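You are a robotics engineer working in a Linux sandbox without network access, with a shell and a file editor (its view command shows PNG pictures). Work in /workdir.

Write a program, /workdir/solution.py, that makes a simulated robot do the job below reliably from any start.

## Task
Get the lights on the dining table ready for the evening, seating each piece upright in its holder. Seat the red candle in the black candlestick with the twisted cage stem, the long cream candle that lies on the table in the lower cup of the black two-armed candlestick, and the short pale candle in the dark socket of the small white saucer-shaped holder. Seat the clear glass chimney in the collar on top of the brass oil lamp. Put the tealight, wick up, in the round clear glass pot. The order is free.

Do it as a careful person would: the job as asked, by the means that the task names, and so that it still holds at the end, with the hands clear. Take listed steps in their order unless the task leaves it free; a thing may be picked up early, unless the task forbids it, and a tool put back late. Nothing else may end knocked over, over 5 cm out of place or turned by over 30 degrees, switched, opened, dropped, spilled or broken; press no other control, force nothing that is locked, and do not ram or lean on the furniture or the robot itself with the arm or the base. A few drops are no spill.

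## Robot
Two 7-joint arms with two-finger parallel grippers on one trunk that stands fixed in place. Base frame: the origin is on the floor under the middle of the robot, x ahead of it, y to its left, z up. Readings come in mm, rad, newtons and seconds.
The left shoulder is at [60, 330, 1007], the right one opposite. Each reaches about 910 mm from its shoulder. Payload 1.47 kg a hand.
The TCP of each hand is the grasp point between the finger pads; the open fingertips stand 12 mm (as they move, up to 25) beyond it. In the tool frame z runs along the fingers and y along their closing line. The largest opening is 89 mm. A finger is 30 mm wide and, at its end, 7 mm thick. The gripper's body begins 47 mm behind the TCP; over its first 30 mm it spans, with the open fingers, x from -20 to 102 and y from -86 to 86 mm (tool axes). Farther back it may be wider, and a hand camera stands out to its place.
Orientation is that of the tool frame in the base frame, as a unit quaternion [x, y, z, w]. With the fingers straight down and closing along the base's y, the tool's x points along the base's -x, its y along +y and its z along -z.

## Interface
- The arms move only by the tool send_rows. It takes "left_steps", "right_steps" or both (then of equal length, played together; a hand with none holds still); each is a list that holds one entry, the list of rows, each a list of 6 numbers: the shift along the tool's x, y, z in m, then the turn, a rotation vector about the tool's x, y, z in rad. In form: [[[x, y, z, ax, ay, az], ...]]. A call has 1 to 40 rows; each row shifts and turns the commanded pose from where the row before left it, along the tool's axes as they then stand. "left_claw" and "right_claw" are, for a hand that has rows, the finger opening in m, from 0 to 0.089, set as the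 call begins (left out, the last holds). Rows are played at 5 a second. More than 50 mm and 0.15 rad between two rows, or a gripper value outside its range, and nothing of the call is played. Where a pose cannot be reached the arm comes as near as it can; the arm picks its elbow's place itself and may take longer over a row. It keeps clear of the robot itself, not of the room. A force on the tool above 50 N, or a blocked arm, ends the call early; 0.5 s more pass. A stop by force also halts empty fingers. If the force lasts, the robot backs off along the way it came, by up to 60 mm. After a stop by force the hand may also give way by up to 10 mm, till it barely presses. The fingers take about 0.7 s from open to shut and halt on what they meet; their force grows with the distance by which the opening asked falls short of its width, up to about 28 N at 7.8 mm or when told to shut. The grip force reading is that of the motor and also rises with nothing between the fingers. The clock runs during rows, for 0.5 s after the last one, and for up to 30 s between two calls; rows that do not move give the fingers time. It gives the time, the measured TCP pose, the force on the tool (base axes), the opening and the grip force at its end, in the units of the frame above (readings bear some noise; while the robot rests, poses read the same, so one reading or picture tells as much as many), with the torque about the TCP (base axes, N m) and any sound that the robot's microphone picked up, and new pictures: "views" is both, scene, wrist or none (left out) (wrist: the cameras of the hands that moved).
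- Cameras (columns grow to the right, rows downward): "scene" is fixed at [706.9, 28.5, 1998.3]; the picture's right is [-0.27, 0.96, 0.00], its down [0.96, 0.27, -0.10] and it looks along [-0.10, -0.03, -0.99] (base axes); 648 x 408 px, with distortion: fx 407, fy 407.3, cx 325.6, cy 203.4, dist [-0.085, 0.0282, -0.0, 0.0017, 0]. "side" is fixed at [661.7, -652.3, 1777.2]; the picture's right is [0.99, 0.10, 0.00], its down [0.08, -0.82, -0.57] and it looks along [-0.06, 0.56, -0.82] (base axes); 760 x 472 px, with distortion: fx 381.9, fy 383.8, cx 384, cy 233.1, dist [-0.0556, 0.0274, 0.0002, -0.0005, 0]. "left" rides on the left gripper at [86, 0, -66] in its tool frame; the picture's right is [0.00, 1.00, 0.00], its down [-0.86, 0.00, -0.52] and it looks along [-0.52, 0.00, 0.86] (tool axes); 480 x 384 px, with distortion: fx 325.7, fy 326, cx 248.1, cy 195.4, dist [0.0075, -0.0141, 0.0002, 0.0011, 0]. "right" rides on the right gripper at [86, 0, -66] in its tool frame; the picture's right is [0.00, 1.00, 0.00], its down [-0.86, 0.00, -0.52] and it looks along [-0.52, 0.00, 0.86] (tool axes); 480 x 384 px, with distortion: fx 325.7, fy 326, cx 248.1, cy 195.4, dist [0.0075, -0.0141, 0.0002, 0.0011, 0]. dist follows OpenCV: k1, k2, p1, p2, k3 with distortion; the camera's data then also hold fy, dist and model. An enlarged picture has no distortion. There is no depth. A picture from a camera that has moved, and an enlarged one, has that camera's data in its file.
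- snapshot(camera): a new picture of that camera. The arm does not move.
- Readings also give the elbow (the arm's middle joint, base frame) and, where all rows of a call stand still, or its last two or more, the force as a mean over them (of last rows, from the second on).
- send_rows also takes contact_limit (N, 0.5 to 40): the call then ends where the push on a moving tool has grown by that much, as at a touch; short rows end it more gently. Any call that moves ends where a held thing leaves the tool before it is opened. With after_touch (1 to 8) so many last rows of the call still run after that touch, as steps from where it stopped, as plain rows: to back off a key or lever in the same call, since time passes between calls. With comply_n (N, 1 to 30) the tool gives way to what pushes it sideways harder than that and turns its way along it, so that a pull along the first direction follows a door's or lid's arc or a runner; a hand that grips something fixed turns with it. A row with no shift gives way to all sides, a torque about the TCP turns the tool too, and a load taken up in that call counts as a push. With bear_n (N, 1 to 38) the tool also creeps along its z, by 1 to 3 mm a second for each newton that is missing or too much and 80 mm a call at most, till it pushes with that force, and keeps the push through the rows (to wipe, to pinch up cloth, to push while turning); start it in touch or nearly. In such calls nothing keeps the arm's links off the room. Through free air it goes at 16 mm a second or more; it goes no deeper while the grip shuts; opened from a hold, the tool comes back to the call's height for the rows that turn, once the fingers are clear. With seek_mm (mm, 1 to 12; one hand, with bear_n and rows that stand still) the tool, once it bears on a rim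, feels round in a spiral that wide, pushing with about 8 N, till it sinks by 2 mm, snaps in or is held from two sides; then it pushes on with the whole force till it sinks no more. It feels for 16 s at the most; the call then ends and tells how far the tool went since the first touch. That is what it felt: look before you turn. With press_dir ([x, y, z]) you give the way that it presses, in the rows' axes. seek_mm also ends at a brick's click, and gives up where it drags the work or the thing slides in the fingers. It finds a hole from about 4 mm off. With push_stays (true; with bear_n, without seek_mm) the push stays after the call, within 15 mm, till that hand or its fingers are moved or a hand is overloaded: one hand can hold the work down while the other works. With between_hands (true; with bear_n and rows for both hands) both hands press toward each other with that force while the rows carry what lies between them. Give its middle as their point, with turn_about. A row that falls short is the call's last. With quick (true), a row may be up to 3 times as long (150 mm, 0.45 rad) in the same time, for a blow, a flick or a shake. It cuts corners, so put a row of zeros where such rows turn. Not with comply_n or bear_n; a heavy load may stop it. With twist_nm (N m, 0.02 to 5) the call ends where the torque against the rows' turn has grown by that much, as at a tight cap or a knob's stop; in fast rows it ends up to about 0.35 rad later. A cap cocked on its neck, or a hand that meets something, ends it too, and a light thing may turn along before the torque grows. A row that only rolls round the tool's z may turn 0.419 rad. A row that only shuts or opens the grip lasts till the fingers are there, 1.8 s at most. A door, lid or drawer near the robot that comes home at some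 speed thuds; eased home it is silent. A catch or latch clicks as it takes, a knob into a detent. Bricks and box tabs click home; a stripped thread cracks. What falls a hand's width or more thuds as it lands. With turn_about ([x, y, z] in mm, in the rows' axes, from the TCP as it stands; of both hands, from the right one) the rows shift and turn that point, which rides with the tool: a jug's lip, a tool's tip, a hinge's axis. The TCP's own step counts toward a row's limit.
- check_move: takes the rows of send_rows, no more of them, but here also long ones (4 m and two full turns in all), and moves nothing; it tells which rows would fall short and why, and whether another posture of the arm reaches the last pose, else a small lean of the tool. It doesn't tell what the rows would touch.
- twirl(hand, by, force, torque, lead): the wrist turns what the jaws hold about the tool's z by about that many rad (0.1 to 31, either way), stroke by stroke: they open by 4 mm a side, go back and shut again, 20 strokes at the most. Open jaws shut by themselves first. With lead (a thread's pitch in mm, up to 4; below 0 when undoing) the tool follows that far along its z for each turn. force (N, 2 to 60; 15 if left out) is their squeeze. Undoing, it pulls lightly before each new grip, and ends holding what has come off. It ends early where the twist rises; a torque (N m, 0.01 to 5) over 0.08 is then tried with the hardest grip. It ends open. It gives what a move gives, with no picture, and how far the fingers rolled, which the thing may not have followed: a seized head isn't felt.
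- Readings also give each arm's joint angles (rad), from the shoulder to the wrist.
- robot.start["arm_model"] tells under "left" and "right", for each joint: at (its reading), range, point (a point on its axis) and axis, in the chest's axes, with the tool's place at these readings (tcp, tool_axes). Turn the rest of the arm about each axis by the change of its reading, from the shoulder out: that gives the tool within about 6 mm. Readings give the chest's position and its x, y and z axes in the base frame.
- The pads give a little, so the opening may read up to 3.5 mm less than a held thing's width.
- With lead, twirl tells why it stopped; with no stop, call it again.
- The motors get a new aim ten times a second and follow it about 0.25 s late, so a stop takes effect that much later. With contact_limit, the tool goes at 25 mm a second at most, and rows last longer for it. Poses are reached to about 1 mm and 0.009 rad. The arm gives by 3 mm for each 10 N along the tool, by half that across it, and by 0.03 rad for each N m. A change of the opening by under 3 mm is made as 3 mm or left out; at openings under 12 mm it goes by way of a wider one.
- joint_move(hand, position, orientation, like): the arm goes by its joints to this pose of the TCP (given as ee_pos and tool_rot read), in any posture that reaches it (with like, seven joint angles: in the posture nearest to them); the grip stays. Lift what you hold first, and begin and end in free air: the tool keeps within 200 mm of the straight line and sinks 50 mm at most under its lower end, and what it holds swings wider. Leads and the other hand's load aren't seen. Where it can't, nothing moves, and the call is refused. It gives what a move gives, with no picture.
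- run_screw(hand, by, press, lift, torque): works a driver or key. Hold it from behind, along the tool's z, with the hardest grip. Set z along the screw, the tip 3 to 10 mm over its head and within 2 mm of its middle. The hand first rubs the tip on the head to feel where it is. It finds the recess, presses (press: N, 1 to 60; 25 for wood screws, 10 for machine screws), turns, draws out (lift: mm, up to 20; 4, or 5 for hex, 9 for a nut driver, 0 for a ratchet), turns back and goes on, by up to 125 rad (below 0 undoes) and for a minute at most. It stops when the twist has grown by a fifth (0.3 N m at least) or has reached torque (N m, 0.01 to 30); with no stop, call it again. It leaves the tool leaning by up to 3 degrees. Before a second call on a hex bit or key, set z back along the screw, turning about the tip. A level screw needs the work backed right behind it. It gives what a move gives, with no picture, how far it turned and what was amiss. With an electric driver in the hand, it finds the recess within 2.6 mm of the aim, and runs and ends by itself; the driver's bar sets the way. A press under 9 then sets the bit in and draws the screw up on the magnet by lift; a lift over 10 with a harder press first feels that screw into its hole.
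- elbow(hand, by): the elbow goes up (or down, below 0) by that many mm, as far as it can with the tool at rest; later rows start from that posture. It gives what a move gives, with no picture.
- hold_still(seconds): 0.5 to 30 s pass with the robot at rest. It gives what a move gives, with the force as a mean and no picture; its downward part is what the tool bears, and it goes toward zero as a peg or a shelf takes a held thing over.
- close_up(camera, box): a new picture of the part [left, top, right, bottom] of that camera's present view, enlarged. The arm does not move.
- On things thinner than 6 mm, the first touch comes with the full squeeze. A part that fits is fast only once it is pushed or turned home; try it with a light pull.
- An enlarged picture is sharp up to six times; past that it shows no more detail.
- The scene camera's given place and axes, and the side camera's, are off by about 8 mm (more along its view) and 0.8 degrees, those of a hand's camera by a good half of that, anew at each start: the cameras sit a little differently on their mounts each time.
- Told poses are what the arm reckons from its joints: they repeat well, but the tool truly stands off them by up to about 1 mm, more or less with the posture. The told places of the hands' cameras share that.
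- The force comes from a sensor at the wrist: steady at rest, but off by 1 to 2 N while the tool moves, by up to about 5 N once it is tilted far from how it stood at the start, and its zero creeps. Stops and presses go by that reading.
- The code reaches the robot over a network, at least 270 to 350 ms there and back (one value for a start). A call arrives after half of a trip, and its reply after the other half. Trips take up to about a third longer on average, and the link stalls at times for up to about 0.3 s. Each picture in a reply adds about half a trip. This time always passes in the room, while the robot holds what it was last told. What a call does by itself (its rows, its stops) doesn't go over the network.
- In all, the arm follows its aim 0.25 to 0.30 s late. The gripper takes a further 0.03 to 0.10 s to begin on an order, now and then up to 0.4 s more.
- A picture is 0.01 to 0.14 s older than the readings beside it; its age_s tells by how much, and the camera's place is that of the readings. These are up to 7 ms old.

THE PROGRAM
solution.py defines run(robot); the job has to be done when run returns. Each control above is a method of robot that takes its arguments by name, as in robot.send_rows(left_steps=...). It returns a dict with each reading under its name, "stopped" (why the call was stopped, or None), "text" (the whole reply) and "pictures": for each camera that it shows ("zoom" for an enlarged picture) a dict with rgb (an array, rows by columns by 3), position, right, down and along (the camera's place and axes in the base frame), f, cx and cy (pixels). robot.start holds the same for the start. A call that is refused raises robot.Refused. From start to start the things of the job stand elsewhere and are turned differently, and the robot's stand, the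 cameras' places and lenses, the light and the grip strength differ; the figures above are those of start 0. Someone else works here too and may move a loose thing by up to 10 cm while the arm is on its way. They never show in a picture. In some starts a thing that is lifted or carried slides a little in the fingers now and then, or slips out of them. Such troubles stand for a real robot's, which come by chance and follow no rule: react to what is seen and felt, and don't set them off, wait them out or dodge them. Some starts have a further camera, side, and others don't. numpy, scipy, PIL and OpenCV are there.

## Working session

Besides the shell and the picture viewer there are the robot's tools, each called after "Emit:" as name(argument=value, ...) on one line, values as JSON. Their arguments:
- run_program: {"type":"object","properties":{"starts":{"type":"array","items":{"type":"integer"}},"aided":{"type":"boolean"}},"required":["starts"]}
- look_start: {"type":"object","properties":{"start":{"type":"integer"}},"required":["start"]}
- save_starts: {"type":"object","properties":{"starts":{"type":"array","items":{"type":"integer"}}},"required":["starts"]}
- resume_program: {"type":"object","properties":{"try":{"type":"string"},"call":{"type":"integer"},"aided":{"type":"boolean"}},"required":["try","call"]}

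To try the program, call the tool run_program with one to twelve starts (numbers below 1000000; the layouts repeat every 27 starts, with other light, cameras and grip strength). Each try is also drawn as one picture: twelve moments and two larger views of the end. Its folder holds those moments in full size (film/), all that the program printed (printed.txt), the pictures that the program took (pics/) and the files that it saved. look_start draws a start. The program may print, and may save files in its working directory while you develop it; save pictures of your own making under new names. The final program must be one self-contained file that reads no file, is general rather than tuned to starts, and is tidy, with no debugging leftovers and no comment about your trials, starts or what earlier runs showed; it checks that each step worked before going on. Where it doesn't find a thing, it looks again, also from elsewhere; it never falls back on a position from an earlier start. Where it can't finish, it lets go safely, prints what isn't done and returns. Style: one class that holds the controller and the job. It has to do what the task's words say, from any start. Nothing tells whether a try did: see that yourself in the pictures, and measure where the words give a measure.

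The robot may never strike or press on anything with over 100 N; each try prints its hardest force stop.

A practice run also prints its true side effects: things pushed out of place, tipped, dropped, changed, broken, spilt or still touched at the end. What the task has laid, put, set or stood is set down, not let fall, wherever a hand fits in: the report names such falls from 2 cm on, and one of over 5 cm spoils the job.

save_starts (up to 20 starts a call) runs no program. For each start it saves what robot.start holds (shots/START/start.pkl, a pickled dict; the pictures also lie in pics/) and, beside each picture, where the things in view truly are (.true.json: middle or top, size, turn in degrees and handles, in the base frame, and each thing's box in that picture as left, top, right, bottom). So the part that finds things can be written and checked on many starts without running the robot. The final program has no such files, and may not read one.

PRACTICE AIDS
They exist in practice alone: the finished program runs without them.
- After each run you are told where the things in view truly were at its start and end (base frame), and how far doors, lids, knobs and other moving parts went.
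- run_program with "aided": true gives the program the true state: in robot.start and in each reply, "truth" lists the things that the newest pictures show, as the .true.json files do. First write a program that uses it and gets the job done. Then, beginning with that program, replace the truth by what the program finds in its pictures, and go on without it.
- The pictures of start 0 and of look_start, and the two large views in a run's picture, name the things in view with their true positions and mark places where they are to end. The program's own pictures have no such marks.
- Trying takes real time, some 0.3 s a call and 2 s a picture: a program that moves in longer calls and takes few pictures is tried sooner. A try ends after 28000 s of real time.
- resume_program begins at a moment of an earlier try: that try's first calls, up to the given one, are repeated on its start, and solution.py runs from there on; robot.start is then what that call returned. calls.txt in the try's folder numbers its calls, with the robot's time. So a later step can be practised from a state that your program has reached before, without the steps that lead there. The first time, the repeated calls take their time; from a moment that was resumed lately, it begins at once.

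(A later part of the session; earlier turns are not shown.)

View /workdir/v/m.png

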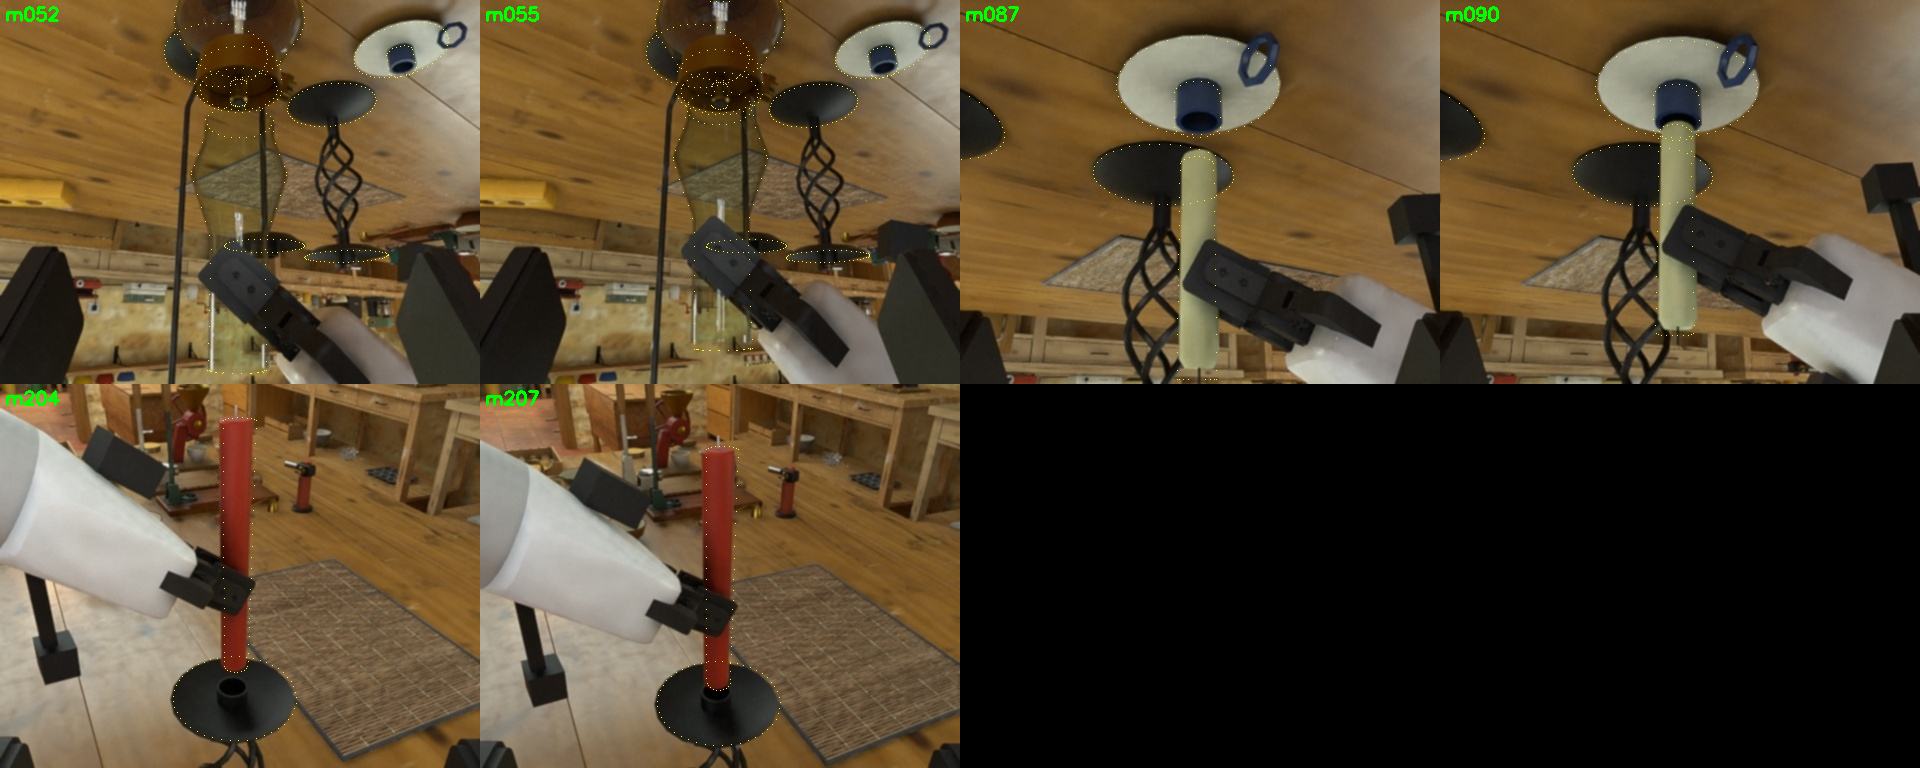

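```bash
cd /workdir && ls && cat src/0head.py src/1kin.py
```

```text
__pycache__
base.py
build.py
cal.py
cal0.pkl
cal2.py
core.py
dev.py
fing.pkl
fing.py
fing2.py
mj.py
mont.py
off.py
pics
prof.py
rec.py
rp.py
runs
shots
show.py
showlog.py
solution.py
src
start0
t1.py
t2.py
t3.py
t4.py
t5.py
t6.py
t7.py
t8.py
t9.py
tab.py
v
"""Seat three candles, a lamp chimney and a tealight in their holders.

Lengths are in mm and in the base frame unless a name says otherwise. A thing's
pose is the middle of its foot and the direction of its axis, from foot to top.
"""
from itertools import product

import cv2
import numpy as np
from scipy.optimize import least_squares
from scipy.sparse.csgraph import dijkstra
from scipy.spatial.transform import Rotation

UP = np.array([0.0, 0.0, 1.0])
HANDS = ("left", "right")
OTHER = {"left": "right", "right": "left"}
MOST_SETBACKS = 6
POSE = ("foot", "axis", "way")
REST = np.array([0.0, -0.55, 0.0, 1.35, 0.0, 1.75, 0.0])
JOINT_WEIGHT = np.array([1.0, 1.2, 1.0, 1.0, 0.6, 0.6, 0.35])

# The hand camera's nominal place and axes (right, down, along) in the tool frame.
LENS = np.array([86.4, 0.0, -66.3])
LENS_AXES = np.array([[0.0, 1.0, 0.0], [-0.85599, 0.0, -0.517], [-0.517, 0.0, 0.85599]]).T
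MOUNT_SPREAD = np.array([4.0, 4.0, 6.0, 0.006, 0.006, 0.006])
POSE_SPREAD = np.array([0.6, 0.6, 0.6, 0.0015, 0.0015, 0.0015])

# Each piece: its holder, length, largest radius and width where it is gripped; whether it is likelier to be
# found lying or standing; and the height of its middle and the slope of its axis when it lies.
CANDLE = dict(radius=11.0, width=22.0, rests=(True, False), lying=(11.0, 0.0))
PIECES = {
    "chimney": dict(holder="lamp", length=170.0, radius=35.0, width=46.0, rests=(False, True), lying=(30.0, -0.12)),
    "short candle": dict(CANDLE, holder="saucer", length=130.0),
    "red candle": dict(CANDLE, holder="twisted stick", length=200.0),
    "cream candle": dict(CANDLE, holder="twin stick", length=200.0),
    "tealight": dict(holder="pot", length=15.0, radius=18.5, width=37.0, rests=(False,)),
}

# Each holder: the heights of its seat and of the rim round it, and the upright
# cylinders (radius, bottom, top) that enclose it.
HOLDERS = {
    "lamp": dict(seat=140.0, rim=152.0, bulk=[(57, 0, 113), (62, 113, 143), (36, 143, 167)]),
    "saucer": dict(seat=12.0, rim=36.5, bulk=[(80, 0, 44)]),
    "twisted stick": dict(seat=235.0, rim=252.5, bulk=[(71, 0, 25), (34, 25, 225), (57, 225, 253)]),
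    "twin stick": dict(seat=246.0, rim=262.5, bulk=[(14, 25, 238), (43, 238, 263)]),
    "pot": dict(seat=8.0, rim=90.0, bulk=[(61, 0, 90)]),
}
TWIN_FOOT, TWIN_HIGH = 59.1, 94.9  # from the lower cup, along the stick's own direction

# How the logarithm of (red, green, blue) steps from the table to a thing, scaled so that a clear edge gives 1.
PALE, RED, BLACK, DARK = (0, 0, 1.8), (3, -3, 0), (-2.5, 1.7, 0), (-4, 0, 0)
GLASS, THROUGH_GLASS, ANY = (-11, 0, 0), (11, 0, 0), (0, 0, 0)

# The visible parts of each thing, as turned shapes: colour, profile of (radius, height), offset from the axis.
# A part without a colour only hides what is behind it.
SHAPES = {
    "saucer": [(PALE, [(55.2, 11)], 0), (DARK, [(15.6, 12), (15.6, 36.5)], 0)],
    "twisted stick": [(BLACK, [(56.5, 240.5)], 0), (BLACK, [(70, 1.5)], 0),
                      (None, [(8, 10), (30, 150), (8, 240)], 0)],
    "twin stick": [(BLACK, [(42.5, 250)], 0), (BLACK, [(68, 1.5)], TWIN_FOOT), (BLACK, [(42.5, 438)], TWIN_HIGH),
                   (None, [(6, 50), (6, 250)], 0), (None, [(6, 50), (6, 438)], TWIN_HIGH)],
    "lamp": [(DARK, [(54, 0), (54, 3)], 0), (DARK, [(52, 58), (56, 86), (40, 112)], 0),
             (ANY, [(34.5, 135), (34.5, 152)], 0), (ANY, [(31, 152)], 0), (ANY, [(6.5, 145), (6.5, 162)], 0)],
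    "red candle": [(RED, [(10.5, 0), (10.5, 200)], 0)],
    "cream candle": [(PALE, [(10.5, 0), (10.5, 200)], 0)],
    "short candle": [(PALE, [(10.8, 0), (10.8, 130)], 0)],
    "tealight": [(PALE, [(17, 15)], 0)],
    "pot": [(GLASS, [(48, 0), (60, 90)], 0)],
    "chimney": [(GLASS, [(26.5, 0), (26.5, 15), (35, 43), (18.5, 92), (18, 170)], 0)],
}
# The score from which a thing counts as found, in the order of looking: what is plain to see comes first.
CLEAR = {"saucer": 0.5, "twisted stick": 0.45, "twin stick": 0.45, "lamp": 0.42, "red candle": 0.6,
         "cream candle": 0.75, "short candle": 0.75, "tealight": 0.65, "pot": 0.42, "chimney": 0.52}
# Rims seen through glass: radius, height, the wall's slope, and whether that wall faces the camera.
GLASS_RIMS = {"pot": [(57.5, 90, 0.135, True), (45, 8, 0.135, False)],
              "chimney": [(17, 170, 0, True), (25.5, 0, 0, False)]}

# Survey views for the left hand, mirrored for the right: camera place, aim on the table, roll in degrees.
SURVEY = [((560, 180, 1350), (830, 200), 0), ((560, 120, 1160), (650, 140), -45), ((600, 330, 1160), (640, 330), 0),
          ((600, 340, 1160), (640, 350), 50), ((450, 380, 1130), (680, 310), 0)]
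# How far those views are shifted for a first, second and third look.
SURVEY_SHIFTS = [(0, 0, 0), (70, -120, 50), (50, 100, 70)]
# Space that is kept out of until the things on the table have been found.
UNSEEN = [[(480, -2000, 0), (2000, 2000, 960)], [(730, -2000, 0), (2000, 2000, 1230)]]


def unit(v):
    v = np.asarray(v, float)
    return v / np.maximum(np.linalg.norm(v, axis=-1, keepdims=True), 1e-9)


def turned(rotvec):
    return Rotation.from_rotvec(rotvec).as_matrix()


def heading(angle):
    return np.array([np.cos(angle), np.sin(angle), 0.0])


def tool_frame(z, x):
    z = unit(z)
    x = unit(x - z * np.dot(x, z))
    return np.column_stack([x, np.cross(z, x), z])


def fingertip(gap):
    """How far the fingertips stand beyond the TCP at this opening."""
    return np.interp(gap, [0, 22, 37, 54, 70, 89], [25.0, 25.0, 24.2, 22.0, 18.3, 12.0])


class TableLights:
    """The controller of the two arms and the job of seating the pieces."""

    def __init__(self, robot):
        self.robot = robot
        self.state = dict(robot.start)
        self.random = np.random.default_rng(0)
        self.arms = {hand: self.read_arm(hand) for hand in HANDS}
        self.table = 760.0
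        self.table_edge = 480.0
        self.things = {}
        self.held = {hand: None for hand in HANDS}
        self.bias = {hand: (np.zeros(3), np.eye(3)) for hand in HANDS}
        self.mounts = {camera: np.zeros(6) for camera in (*HANDS, "scene")}
        self.edges = {name: self.edge_points(name) for name in SHAPES}
        self.seated = set()
        self.setbacks = dict.fromkeys(PIECES, 0)
        self.lenses = {camera: self.make_view(camera, robot.start["pictures"][camera]) for camera in self.mounts}

    # ---------------------------------------------------------------- kinematics

    def read_arm(self, hand):
        model = self.state["arm_model"][hand]
        chest = np.array(self.state["chest position"])
        axes = np.array(self.state["chest axes"]).T
        return dict(at=np.array(model["at"]), range=np.array(model["range"]),
                    point=np.array(model["point"]) @ axes.T + chest,
                    axis=unit(np.array(model["axis"]) @ axes.T),
                    tcp=axes @ model["tcp"] + chest, tool=axes @ np.array(model["tool_axes"]).T)

    def forward(self, hand, joints):
        """TCP, tool axes, joint points and joint axes for rows of joint angles."""
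        arm = self.arms[hand]
        joints = np.atleast_2d(joints)
        turn, shift = np.tile(np.eye(3), (len(joints), 1, 1)), np.zeros((len(joints), 3))
        points, axes = [], []
        for point, axis, angle in zip(arm["point"], arm["axis"], (joints - arm["at"]).T):
            points.append(turn @ point + shift)
            axes.append(turn @ axis)
            turn = turn @ turned(angle[:, None] * axis)
            shift = points[-1] - turn @ point
        return turn @ arm["tcp"] + shift, turn @ arm["tool"], np.stack(points, 1), np.stack(axes, 1)

    def inverse(self, hand, place, axes, seeds, steps=60):
        """Joint angles for rows of poses, and for each a cost that is infinite where it is out of reach."""
        low, high = self.arms[hand]["range"].T
        joints = np.array(seeds, float)
        for step in range(steps + 1):
            tcp, tool, points, hinges = self.forward(hand, joints)
            twist = Rotation.from_matrix(axes @ tool.transpose(0, 2, 1)).as_rotvec()
            error = np.hstack([(place - tcp) / 300, twist])
            jacobian = np.concatenate([np.cross(hinges, tcp[:, None] - points) / 300, hinges], 2)
            square = jacobian.transpose(0, 2, 1) @ jacobian
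            cramp = np.maximum(joints - high + 0.45, 0) - np.maximum(low + 0.45 - joints, 0)
            if step == steps:
                break
            drift = -0.6 * cramp - (joints - REST) * [0.02, 0.03, 0.02, 0, 0.01, 0, 0]
            drift *= step < steps - 10
            wanted = error - np.einsum("nij,ni->nj", jacobian, drift)
            change = drift + (jacobian @ np.linalg.solve(square + 1e-3 * np.eye(6), wanted[..., None]))[..., 0]
            change /= np.maximum(1, np.abs(change).max(1, keepdims=True) / 0.35)
            joints = np.clip(joints + change, low + 0.06, high - 0.06)
        agility = np.sqrt(np.abs(np.linalg.eigvalsh(square)[:, 0]))
        cost = (12 * (cramp ** 2).sum(1) + 12 * np.maximum(0.2 - agility, 0)
                + ((joints - REST) ** 2) @ [0.08, 0.15, 0.08, 0, 0.05, 0, 0])
        return joints, np.where((np.linalg.norm(error, axis=1) < 2e-3) & (agility > 0.04), cost, np.inf)

    def joints(self, hand):
        return np.array(self.state[hand + "_joint angles"])

    def pose(self, hand):
        """The tool's pose, made to agree with the place given with the hand's last picture."""
        offset, twist = self.bias[hand]
        return (self.state[hand + "_ee_pos"] + offset,
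                twist @ Rotation.from_quat(self.state[hand + "_tool_rot"]).as_matrix())

    def gap(self, hand):
        return self.state[hand + "_finger_gap"]

    # ---------------------------------------------------------------- clearance

    def arm_spheres(self, hand, joints, gap, load):
        """Spheres round the arm, the gripper and its load; the first few are the fingertips."""
        tcp, tool, points, hinges = self.forward(hand, joints)
        tip, side, knuckle = fingertip(gap), gap / 2, 46 + 0.35 * gap
        half = [(8, side + 5, tip - 8, 9), (-8, side + 5, tip - 8, 9), (0, side + 6, tip - 24, 16),
                (0, side + 10, tip - 42, 16), (0, knuckle, -38 - 0.33 * gap, 14), (0, 28, -72, 28),
                (0, 14, -105, 40)]
        local = [(x, s * y, z, r) for x, y, z, r in half for s in (1, -1)]
        local += [(0, 0, -72, 28), (0, 0, -145, 43), (0, 0, -190, 45), (0, 0, -240, 52),
                  (95, 0, -95, 22), (62, 0, -118, 14), (-48, 0, -111, 28)]
        if load is not None:
            piece = PIECES[load["name"]]
            radius = piece["radius"]
            for along in np.linspace(min(radius, piece["length"] / 2), piece["length"] - radius / 2, 9):
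                slim = load["name"] == "chimney" and along > 80
                local.append((*(load["foot"] + along * load["axis"]), 21 if slim else radius + 1))
        local = np.array(local)
        centres = [tcp[:, None] + local[:, :3] @ tool.transpose(0, 2, 1)]
        radii = list(local[:, 3])
        shoulder, elbow, wrist = points[:, 1], points[:, 3], points[:, 5]
        forearm = hinges[:, 4] * np.sign(((wrist - elbow) * hinges[:, 4]).sum(1, keepdims=True))
        links = [(wrist + s * 35 * hinges[:, 5], 56) for s in (1, -1)]
        links += [(wrist - back * forearm, 60) for back in (70, 140, 210, 280)]
        links += [(elbow + s * 35 * hinges[:, 3], 66) for s in (1, -1)]
        links += [(shoulder + part * (elbow - shoulder), 70) for part in (0, 0.35, 0.7)]
        centres.append(np.stack([centre for centre, _ in links], 1))
        return np.concatenate(centres, 1), np.array(radii + [radius for _, radius in links])

    def cylinders(self, name):
        """Upright cylinders (x, y, radius, bottom, top) that enclose a thing."""
        foot, axis = self.things[name]["foot"], self.things[name]["axis"]
        if name in HOLDERS:
            parts = [(foot, *part) for part in HOLDERS[name]["bulk"]]
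            if name == "twin stick":
                way = self.things[name]["way"]
                parts += [(foot + TWIN_FOOT * way, 69, 0, 100), (foot + TWIN_HIGH * way, 18, 25, 425),
                          (foot + TWIN_HIGH * way, 44, 425, 455)]
        elif axis[2] > 0.999:
            parts = [(foot, PIECES[name]["radius"] + 1, 0, PIECES[name]["length"] + 8)]
        else:
            radius = PIECES[name]["radius"]
            parts = [(foot + along * axis, radius + 2, -radius, radius)
                     for along in np.linspace(5, PIECES[name]["length"], 12)]
        return [(at[0], at[1], radius, at[2] + bottom, at[2] + top) for at, radius, bottom, top in parts]

    def room_boxes(self):
        """The table, the robot's trunk, the chairs' backs and the ends of the table, which are kept out of."""
        edge, top = self.table_edge, self.table
        return np.array([[(edge, -2000, top - 120), (2000, 2000, top)],
                         [(-160, -490, 0), (190, 490, 760)],
                         [(-170, -50, 0), (-40, 50, 2000)],
                         [(330, 440, 0), (520, 2000, top + 160)],
                         [(330, -2000, 0), (520, -520, top + 160)],
                         [(900, -2000, 0), (2000, -600, 2000)],
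                         *([] if self.things else UNSEEN)], float)

    def distance_to(self, names, points):
        """How far each point is from the nearest of these things."""
        parts = [part for name in names for part in self.cylinders(name)]
        if not parts:
            return np.full(points.shape[:-1], np.inf)
        x, y, radius, bottom, top = np.array(parts).T
        beside = np.hypot(points[..., :1] - x, points[..., 1:2] - y) - radius
        beyond = np.maximum(bottom - points[..., 2:], points[..., 2:] - top)
        return np.hypot(np.maximum(beside, 0), np.maximum(beyond, 0)).min(-1)

    def standing(self, *but):
        """The names of the things that no hand holds."""
        carried = [load["name"] for load in self.held.values() if load]
        return [name for name in self.things if name not in (*carried, *but)]

    def clearance(self, hand, joints, gap=None, load="held", skip=None, touch=None):
        """For rows of joint angles, the least distance of arm and load from anything else.

        The thing named by skip does not count; the fingers and the load may meet the one named by touch.
        """
        load = self.held[hand] if isinstance(load, str) else load
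        centres, radii = self.arm_spheres(hand, joints, self.gap(hand) if gap is None else gap, load)
        working = np.r_[0:8, 21:len(radii) - 11]
        boxes = self.room_boxes()
        outside = np.maximum(boxes[:, 0] - centres[:, :, None], centres[:, :, None] - boxes[:, 1])
        distance = np.linalg.norm(np.maximum(outside, 0), axis=3)
        if touch:
            distance[:, working, 0] = np.inf
        names = self.standing(skip, touch, load and load["name"])
        distance = np.minimum(distance.min(2), self.distance_to(names, centres))
        if touch in self.things and touch != skip:
            touched = self.distance_to([touch], centres)
            touched[:, working] = np.inf
            distance = np.minimum(distance, touched)
        other = OTHER[hand]
        theirs, their_radii = self.arm_spheres(other, self.joints(other), self.gap(other), self.held[other])
        between = np.linalg.norm(centres[:, :, None] - theirs[0, 8:], axis=3) - their_radii[8:] - 20
        distance = np.minimum(distance, between.min(2)) - radii
        own = np.linalg.norm(centres[:, :-11, None] - centres[:, None, -8:], axis=3) - radii[-8:] - radii[:-11, None]
        own[:, 15:18, :3] = np.inf
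        return np.minimum(distance.min(1), own.min((1, 2)) + 15)

    def postures(self, hand, poses, near=None, **room):
        """For each pose the best joint angles, preferably near the given ones, and their cost."""
        near = self.joints(hand) if near is None else near
        seeds = [near] + [(swing, 0.1, -0.6 * swing, 1.6, 0, 1.0, roll)
                          for swing in (-0.7, 0.7) for roll in (-2.4, 0, 2.4)]
        count = len(seeds)
        place = np.repeat([pose[0] for pose in poses], count, 0)
        axes = np.repeat([pose[1] for pose in poses], count, 0)
        joints, cost = self.inverse(hand, place, axes, np.tile(seeds, (len(poses), 1)))
        free = np.full(len(joints), -np.inf)
        reached = np.isfinite(cost)
        if reached.any():
            free[reached] = self.clearance(hand, joints[reached], **room)
        cost = np.where(free > 2, cost + np.maximum(25 - free, 0) * 0.08, np.inf)
        cost += 0.25 * np.linalg.norm((joints - near) * JOINT_WEIGHT, axis=1)
        best = cost.reshape(-1, count).argmin(1) + count * np.arange(len(poses))
        return joints[best], cost[best]

    def line_is_free(self, hand, joints, start, end, margin=2.0, **room):
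        """Whether the tool can go straight from one pose to another, beginning near these joint angles."""
        parts = np.linspace(0, 1, int(np.linalg.norm(end[0] - start[0]) / 15) + 2)
        twist = Rotation.from_matrix(start[1].T @ end[1]).as_rotvec()
        place = start[0] + parts[:, None] * (end[0] - start[0])
        axes = start[1] @ turned(parts[:, None] * twist)
        path, cost = self.inverse(hand, place, axes, np.tile(joints, (len(parts), 1)), steps=20)
        return bool(np.isfinite(cost).all() and np.abs(np.diff(path, axis=0)).max() < 0.4
                    and self.clearance(hand, path, **room).min() > margin)

    def find_path(self, hand, goal, margin, over_table):
        """Joint-space waypoints to the goal through a small random road map, or None."""
        start, load = self.joints(hand), self.held[hand]
        ends = np.array([start, goal])
        end_room = self.clearance(hand, ends)

        def allowed(joints):
            away = np.linalg.norm((joints[:, None] - ends) * JOINT_WEIGHT, axis=2)
            good = self.clearance(hand, joints) > np.minimum(margin, (end_room - 3 + 40 * away).min(1))
            if load and over_table:
                tcp, tool = self.forward(hand, np.vstack([ends, joints]))[:2]
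                middle = tcp + tool @ (load["foot"] + load["axis"] * PIECES[load["name"]]["length"] / 2)
                rise = (tool @ load["axis"])[:, 2]
                good &= middle[2:, 0] > min(self.table_edge + 40, middle[:2, 0].min() - 8)
                good &= middle[2:, 2] < middle[:2, 2].max() + 70
                good &= rise[2:] > rise[:2].min() - 0.12
            return good

        def passable(a, b):
            joints = np.linspace(a, b, int(np.abs((b - a) * JOINT_WEIGHT).max() / 0.025) + 3)
            tcp = self.forward(hand, joints)[0]
            bow = np.linalg.norm(tcp - np.linspace(tcp[0], tcp[-1], len(tcp)), axis=1).max()
            return bow < 150 and tcp[:, 2].min() > min(tcp[0, 2], tcp[-1, 2]) - 35 and allowed(joints[1:-1]).all()

        if passable(start, goal):
            return [goal]
        low, high = self.arms[hand]["range"].T
        count = 400
        nodes = start + self.random.uniform(-0.05, 1.05, (count, 1)).clip(0, 1) * (goal - start)
        nodes += self.random.uniform(0, 1, (count, 1)) ** 3 * (REST - nodes) * [1, 1, 1, 1, 0.5, 0.5, 0]
        nodes += self.random.normal(size=(count, 7)) * self.random.uniform(0.03, 0.35, (count, 1))
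        nodes = np.clip(nodes, low + 0.15, high - 0.15)
        nodes = np.vstack([ends, nodes[allowed(nodes)][:150]])
        length = np.linalg.norm((nodes[:, None] - nodes) * JOINT_WEIGHT, axis=2)
        length = length + 0.15 * length ** 2 + 0.25
        checked = set()
        for _ in range(500):
            total, before = dijkstra(length, indices=0, return_predecessors=True)
            if not np.isfinite(total[1]):
                break
            route = [1]
            while route[0] != 0:
                route.insert(0, before[route[0]])
            for a, b in zip(route, route[1:]):
                if (a, b) not in checked and not passable(nodes[a], nodes[b]):
                    length[a, b] = length[b, a] = 0
                    break
                checked.add((a, b))
            else:
                return list(nodes[route[1:]])
        return None
```

```bash
cd /workdir && cat src/2move.py src/3a_view.py src/3b_cal.py
```

```text
    # ---------------------------------------------------------------- moving

    def call(self, control, **arguments):
        """Use one of the robot's controls and keep its readings."""
        try:
            reply = getattr(self.robot, control)(**arguments)
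        except self.robot.Refused as refusal:
            raise RuntimeError(f"{control} was refused: {refusal}") from refusal
        self.state.update(reply)
        return reply

    def check_hold(self, hand):
        """Notice when the load has left the fingers."""
        load = self.held[hand]
        if load and self.gap(hand) < 0.5 * load["width"]:
            self.held[hand] = None
            self.things.pop(load["name"], None)
            raise RuntimeError(f"the {load['name']} slipped out of the fingers")

    def travel(self, hand, goal, pose=None):
        """Go through free air to these joint angles, ending exactly at the pose if one is given."""
        for margin, over_table in ((30, True), (15, True), (20, False), (8, False)):
            path = self.find_path(hand, goal, margin, over_table)
            if path is not None:
                break
        else:
            raise RuntimeError(f"there is no free way for the {hand} arm")
        for joints in path:
            tcp, tool = (part[0] for part in self.forward(hand, joints)[:2])
            if pose is not None and joints is path[-1]:
                tcp, tool = pose
            reply = self.call("joint_move", hand=hand, position=tcp.tolist(), like=joints.tolist(),
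                              orientation=Rotation.from_matrix(tool).as_quat().tolist())
            self.check_hold(hand)
            if reply["stopped"]:
                raise RuntimeError(f"the {hand} arm was stopped: {reply['stopped']}")

    def travel_to(self, hand, pose, near):
        """Go through free air to a pose, in the posture that is nearest to these joint angles."""
        joints, cost = self.inverse(hand, pose[0][None], pose[1][None], [near])
        if not np.isfinite(cost[0]):
            raise RuntimeError(f"the {hand} arm cannot reach its goal")
        self.travel(hand, joints[0], pose)

    def shift(self, hand, legs, twist=(0, 0, 0), **options):
        """Move the tool by (vector, row length) legs while it turns by a base-frame rotation vector."""
        axes = self.pose(hand)[1]
        steps = []
        for vector, row in legs:
            count = int(np.ceil(max(np.linalg.norm(vector) / row, np.linalg.norm(twist) / len(legs) / 0.08, 1)))
            steps += [np.asarray(vector, float) / count] * count
        turn = axes.T @ twist / len(steps)
        rows = []
        for step in steps:
            rows.append([*(axes.T @ step / 1000).tolist(), *turn.tolist()])
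            axes = axes @ turned(turn)
        for first in range(0, len(rows), 40):
            reply = self.call("send_rows", **{hand + "_steps": [rows[first:first + 40]]}, **options)
            self.check_hold(hand)
            if reply["stopped"]:
                return reply["stopped"]
        return None

    def glide(self, hand, pose, row=20.0, **options):
        """Move the tool straight to a pose; gives the reason if it was stopped."""
        tcp, axes = self.pose(hand)
        twist = Rotation.from_matrix(pose[1] @ axes.T).as_rotvec()
        return self.shift(hand, [(pose[0] - tcp, row)], twist, **options)

    def glide_freely(self, hand, pose, row=12.0):
        """Glide where nothing should be in the way."""
        stopped = self.glide(hand, pose, row, contact_limit=8)
        if stopped:
            raise RuntimeError(f"the {hand} hand met something: {stopped}")

    def set_fingers(self, hand, gap):
        self.call("send_rows", **{hand + "_steps": [[[0.0] * 6] * 3], hand + "_claw": gap / 1000})

    def force(self, hand):
        self.call("hold_still", seconds=0.5)
        return np.array(self.state[hand + "_contact_force"])

    def park(self, hand):
        goal = REST + [-0.15, 0, 0, 0, 0, 0, 0]
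        goal[6] = np.clip(self.joints(hand)[6], -2, 2)
        if np.abs(self.joints(hand) - goal).max() > 0.1:
            self.travel(hand, goal)

    # ---------------------------------------------------------------- pictures

    def make_view(self, camera, picture):
        """A picture with its lens, its told place and the pixels that the robot itself hides."""
        left, _, right = np.linalg.svd(np.column_stack([picture[key] for key in ("right", "down", "along")]))
        rgb = cv2.GaussianBlur(picture["rgb"].astype(np.float32), (0, 0), 0.7)
        view = dict(camera=camera, told=(np.array(picture["position"], float), left @ right), rgb=rgb,
                    focal=np.array([picture["f"], picture.get("fy", picture["f"])]),
                    centre=np.array([picture["cx"], picture["cy"]]), dist=picture.get("dist", np.zeros(5)),
                    log=np.log(rgb + 6), hidden=np.zeros(rgb.shape[:2], np.uint8),
                    loads={load["name"]: self.carried(hand) for hand, load in self.held.items() if load})
        view = self.corrected(view, self.mounts[camera])
        for hand in HANDS:
            if hand == camera:
                self.hide_fingers(view, hand)
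                continue
            centres, radii = self.arm_spheres(hand, self.joints(hand), self.gap(hand), None)
            for centre, radius in zip(centres[0], radii):
                if (centre - view["at"]) @ view["axes"][:, 2] > 2 * radius:
                    self.paint(view, view["hidden"], centre + 1.15 * radius * self.ring(12) @ view["axes"].T)
        return view

    @staticmethod
    def corrected(view, mount):
        """The view with the camera shifted and turned from its told place, along its own axes."""
        at, axes = view["told"]
        return dict(view, at=at + axes @ mount[:3], axes=axes @ turned(mount[3:]))

    @staticmethod
    def tool_of(view):
        at, axes = view["told"]
        axes = axes @ LENS_AXES.T
        return at - axes @ LENS, axes

    @staticmethod
    def ring(count):
        angles = np.arange(count) * 2 * np.pi / count
        return np.column_stack([np.cos(angles), np.sin(angles), np.zeros(count)])

    @staticmethod
    def project(view, points):
        local = (points - view["at"]) @ view["axes"]
        flat = local[..., :2] / np.maximum(local[..., 2:], 5)
        if np.any(view["dist"]):
            k1, k2, p1, p2 = view["dist"][:4]
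            square = np.minimum((flat ** 2).sum(-1, keepdims=True), 1.5)
            flat = flat * (1 + k1 * square + k2 * square ** 2 + 2 * flat.clip(-2, 2) @ [[p2], [p1]]) + square * [p2, p1]
        return flat * view["focal"] + view["centre"]

    def paint(self, view, mask, points):
        """Mark the convex hull of these points in a mask."""
        points = points[(points - view["at"]) @ view["axes"][:, 2] > 10]
        if len(points) > 2:
            pixels = self.project(view, points).clip(-3000, 3000).round().astype(np.int32)
            cv2.fillConvexPoly(mask, cv2.convexHull(pixels), 1)

    def hide_fingers(self, view, hand):
        tcp, axes = self.tool_of(view)
        side, tip = self.gap(hand) / 2, fingertip(self.gap(hand))
        for sign in (1, -1):
            for ends in (((tip + 1.5, 9), (tip - 40, 15)), ((tip - 30, 24), (tip - 62, 48))):
                corners = [(x, sign * (side + y), z) for z, thick in ends for x in (-17, 17) for y in (-1, thick)]
                self.paint(view, view["hidden"], tcp + np.array(corners) @ axes.T)

    def photograph(self, camera, around=None):
        """A new view from a camera, enlarged to the part that holds these points if any are given."""
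        if around is None:
            picture = self.call("snapshot", camera=camera)["pictures"][camera]
        else:
            whole = self.lenses[camera]
            if camera in HANDS:
                tcp, axes = self.pose(camera)
                whole = self.corrected(dict(whole, told=(tcp + axes @ LENS, axes @ LENS_AXES)), self.mounts[camera])
            size = np.array(whole["rgb"].shape[1::-1])
            pixels = self.project(whole, np.array(around)).clip(0, size)
            half = np.maximum(np.ptp(pixels, axis=0) / 2, size / 10)
            middle = ((pixels.min(0) + pixels.max(0)) / 2).clip(half, size - half)
            box = [int(edge) for edge in (*(middle - half), *(middle + half))]
            picture = self.call("close_up", camera=camera, box=box)["pictures"]["zoom"]
        view = self.make_view(camera, picture)
        if camera in HANDS:
            tcp, axes = self.tool_of(view)
            twist = Rotation.from_matrix(axes) * Rotation.from_quat(self.state[camera + "_tool_rot"]).inv()
            self.bias[camera] = (tcp - self.state[camera + "_ee_pos"], twist.as_matrix())
        return view

    @staticmethod
    def sample(image, pixels):
        """The image's values at an array of pixel places."""
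        flat = pixels.reshape(-1, 2).astype(np.float32)
        padded = np.resize(flat, (len(flat) // 1024 + 1, 1024, 2))
        values = cv2.remap(image, padded, None, cv2.INTER_LINEAR, borderMode=cv2.BORDER_CONSTANT)
        return values.reshape(-1, *image.shape[2:])[:len(flat)].reshape(pixels.shape[:-1] + image.shape[2:])

    def table_points(self, low, high, step):
        x, y = np.meshgrid(np.arange(low[0], high[0], step), np.arange(low[1], high[1], step), indexing="ij")
        return np.stack([x, y, np.full(x.shape, self.table)], -1)

    # ---------------------------------------------------------------- calibration

    def finger_misfit(self, views):
        """The camera mount that the open fingers' outline suggests, and its misfit in pixels as a function."""
        side, lines = self.gap(views[0]["camera"]) / 2, []
        for s in (1, -1):
            lines += [((-14.9, s * side, 8), (-14.9, s * side, -8), (-1, 0, 0), 14),
                      ((-11, s * side, 12.1), (11, s * side, 12.1), (0, 0, 1), 14),
                      ((15.9, s * (side + 2), 11.6), (15.9, s * (side + 4.5), 11.6), (0, 0, 1), 4),
                      ((15.9, s * (side + 6.75), 9), (15.9, s * (side + 6.75), 0), (0, s, 0), 10)]
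        points = np.vstack([np.linspace(a, b, count) for a, b, _, count in lines])
        along = np.vstack([np.tile(unit(np.subtract(b, a)), (count, 1)) for a, b, _, count in lines])
        outward = np.vstack([np.tile(out, (count, 1)) for _, _, out, count in lines])
        across = unit(np.cross(along, points - LENS))
        across *= np.sign((across * outward).sum(1, keepdims=True))
        lens, mount = dict(views[0], told=(LENS, LENS_AXES)), np.zeros(6)
        for reach in (30, 14, 6, 2):
            pixels = self.project(self.corrected(lens, mount), points)
            normals = unit(self.project(self.corrected(lens, mount), points + across) - pixels)
            seen = [self.nearest_edges(view, pixels, normals, np.tile(DARK, (len(points), 1)), reach) for view in views]
            found, strength = map(np.array, zip(*seen))

            def misfit(mount, found=found, normals=normals, clear=strength > 0.6):
                return ((self.project(self.corrected(lens, mount), points) - found) * normals).sum(2)[clear]

            mount = least_squares(lambda m: np.r_[misfit(m), m / MOUNT_SPREAD * 0.7], mount, x_scale=MOUNT_SPREAD,
                                  loss="soft_l1" if reach > 10 else "cauchy", f_scale=max(0.3, reach / 10)).x
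        return mount, misfit

    def grain(self, view, points):
        """The table's fine grain at these points, and where it is bare wood."""
        pixels = self.project(view, points)
        shade = self.sample(view["log"][..., :2].mean(2), pixels)
        fine = cv2.GaussianBlur(shade, (0, 0), 1.0) - cv2.GaussianBlur(shade, (0, 0), 4)
        seen = self.sample(1.0 - view["hidden"].astype(np.float32), pixels) > 0.99
        hue = self.sample(view["log"][..., 1] - view["log"][..., 0], pixels)
        wood = np.abs(cv2.GaussianBlur(hue, (0, 0), 1.5) - np.median(hue[seen])) < 0.15
        return fine, cv2.erode((seen & wood).astype(np.uint8), np.ones((7, 7)))

    def match_grain(self, views, pairs, reach):
        """Patches of the table that pairs of views both show: the two views, the two rays and a weight."""
        step, half = 1.25, 14
        points = self.table_points((500, -620), (1000, 620), step)
        grains = [self.grain(view, points) for view in views]
        span, matches = half + reach, []
        for i, j in pairs:
            (fine, wood), (other, other_wood) = grains[i], grains[j]
            shared = cv2.blur((wood & other_wood).astype(np.float32), (2 * half + 1,) * 2) > 0.97
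            for a, b in np.argwhere(shared[span:-span:20, span:-span:20]) * 20 + span:
                likeness = cv2.matchTemplate(other[a - span:a + span + 1, b - span:b + span + 1],
                                             fine[a - half:a + half + 1, b - half:b + half + 1], cv2.TM_CCOEFF_NORMED)
                row, column = np.unravel_index(likeness.argmax(), likeness.shape)
                if likeness.max() < 0.7 or min(row, column) < 1 or max(row, column) >= 2 * reach:
                    continue
                s = likeness[row - 1:row + 2, column - 1:column + 2].astype(float)
                cross = (s[2, 2] + s[0, 0] - s[0, 2] - s[2, 0]) / 4
                bend = -np.array([[s[2, 1] + s[0, 1] - 2 * s[1, 1], cross], [cross, s[1, 2] + s[1, 0] - 2 * s[1, 1]]])
                if np.linalg.eigvalsh(bend)[0] < 0.006:
                    continue
                slope = np.array([s[2, 1] - s[0, 1], s[1, 2] - s[1, 0]]) / 2
                offset = step * (np.array([row, column]) - reach + np.linalg.solve(bend, slope))
                matches.append((i, j, (points[a, b] - views[i]["at"]) @ views[i]["axes"],
                                (points[a, b] + [*offset, 0] - views[j]["at"]) @ views[j]["axes"],
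                                np.linalg.cholesky(bend / (1.03 - s[1, 1])).T / step))
        return [np.array(column) for column in zip(*matches)]

    def grain_misfit(self, views, matches, mounts, table):
        """How far matched rays miss each other on the table, and its slopes by each view's mount and the height."""
        first, second, rays, other_rays, weights = matches
        placed = [self.corrected(view, mount) for view, mount in zip(views, mounts)]
        at, axes = (np.array([view[key] for view in placed]) for key in ("at", "axes"))
        error, slopes = np.zeros((len(first), 2)), np.zeros((len(first), 2, mounts.size + 1))
        for sign, index, local in ((1, first, rays), (-1, second, other_rays)):
            ray = np.einsum("nij,nj->ni", axes[index], local)
            stretch = (table - at[index, 2:]) / ray[:, 2:]
            error += sign * (at[index] + stretch * ray)[:, :2]
            slant = ray[:, :2] / ray[:, 2:]
            by_shift = axes[index, :2] - slant[..., None] * axes[index, 2:]
            by_mount = np.concatenate([by_shift, np.cross((stretch * local)[:, None], by_shift)], 2)
            for k in range(6):
                slopes[np.arange(len(first)), :, 6 * index + k] = sign * by_mount[..., k]
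            slopes[..., -1] += sign * slant
        return np.einsum("nij,nj->ni", weights, error).ravel(), (weights @ slopes).reshape(2 * len(first), -1)

    def calibrate(self, views):
        """Find the cameras' true mounts and the table's height from the fingers and the table's grain.

        The unknowns are the three mounts, each view's own small error and the table's height.
        """
        cameras = (*HANDS, "scene")
        owner = np.array([cameras.index(view["camera"]) for view in views])
        near, far = np.flatnonzero(owner < 2), np.flatnonzero(owner == 2)
        mounts, fingers = zip(*(self.finger_misfit([view for view in views if view["camera"] == hand])
                                for hand in HANDS))
        spread = np.r_[MOUNT_SPREAD, MOUNT_SPREAD, 2.5 * MOUNT_SPREAD, np.tile(POSE_SPREAD, len(views)), 10]
        x = np.r_[np.concatenate(mounts), np.zeros(len(spread) - 12)]
        to_views = np.kron(np.hstack([np.eye(3)[owner], np.diag(owner < 2)]), np.eye(6))
        to_views = np.block([[to_views, 0 * to_views[:, :1]], [np.eye(len(x))[-1]]])
        table = self.table
        for near_reach, far_reach in ((7, 32), (3, 8), (3, 3)):
            parts = [self.match_grain(placed, pairs, reach)
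                     for placed in [[self.corrected(*pair) for pair in zip(views, (to_views @ x)[:-1].reshape(-1, 6))]]
                     for pairs, reach in (([(i, j) for i in near for j in near if i < j], near_reach),
                                          ([(i, j) for i in near for j in far], far_reach))]
            if not parts[0]:
                break
            matches = [np.concatenate(column) for column in zip(*filter(None, parts))]
            for loose in np.geomspace(far_reach / 2, 0.4, 12):
                error, slopes = self.grain_misfit(views, matches, (to_views @ x)[:-1].reshape(-1, 6), table + x[-1])
                slopes = slopes @ to_views * spread
                for k, misfit in enumerate(fingers):
                    part = slice(6 * k, 6 * k + 6)
                    rows = np.zeros((len(misfit(x[part])), len(x)))
                    rows[:, part] = np.column_stack([misfit(x[part] + step) - misfit(x[part])
                                                     for step in np.diag(MOUNT_SPREAD * 1e-3)]) / 1e-3
                    error, slopes = np.r_[error, misfit(x[part])], np.vstack([slopes, rows])
                weight = 10 / (1 + (error / loose) ** 2)
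                x = x - spread * np.linalg.solve(slopes.T * weight @ slopes + np.eye(len(x)),
                                                 slopes.T * weight @ error + x / spread)
            self.table = table + x[-1]
        self.mounts = dict(zip(cameras, x[:18].reshape(3, 6)))
        self.debug = x[18:-1].reshape(-1, 6), len(matches[0]), np.median(np.abs(error))
        return [self.corrected(*pair) for pair in zip(views, (to_views @ x)[:-1].reshape(-1, 6))]

    def find_table_edge(self, views):
        """The x of the table's near edge: where the floor's red gives way to wood."""
        points = self.table_points((400, -400), (700, 400), 2)
        hues = []
        for view in views:
            pixels = self.project(view, points)
            seen = self.sample(1 - view["hidden"].astype(np.float32), pixels) > 0.99
            hue = self.sample(view["log"][..., 1] - view["log"][..., 0], pixels)
            hues.append(((hue[4:] - hue[:-4]).clip(-0.2, 0.2) * seen[4:] * seen[:-4]).sum(1))
        return points[np.sum(hues, 0).argmax() + 2, 0, 0]
```

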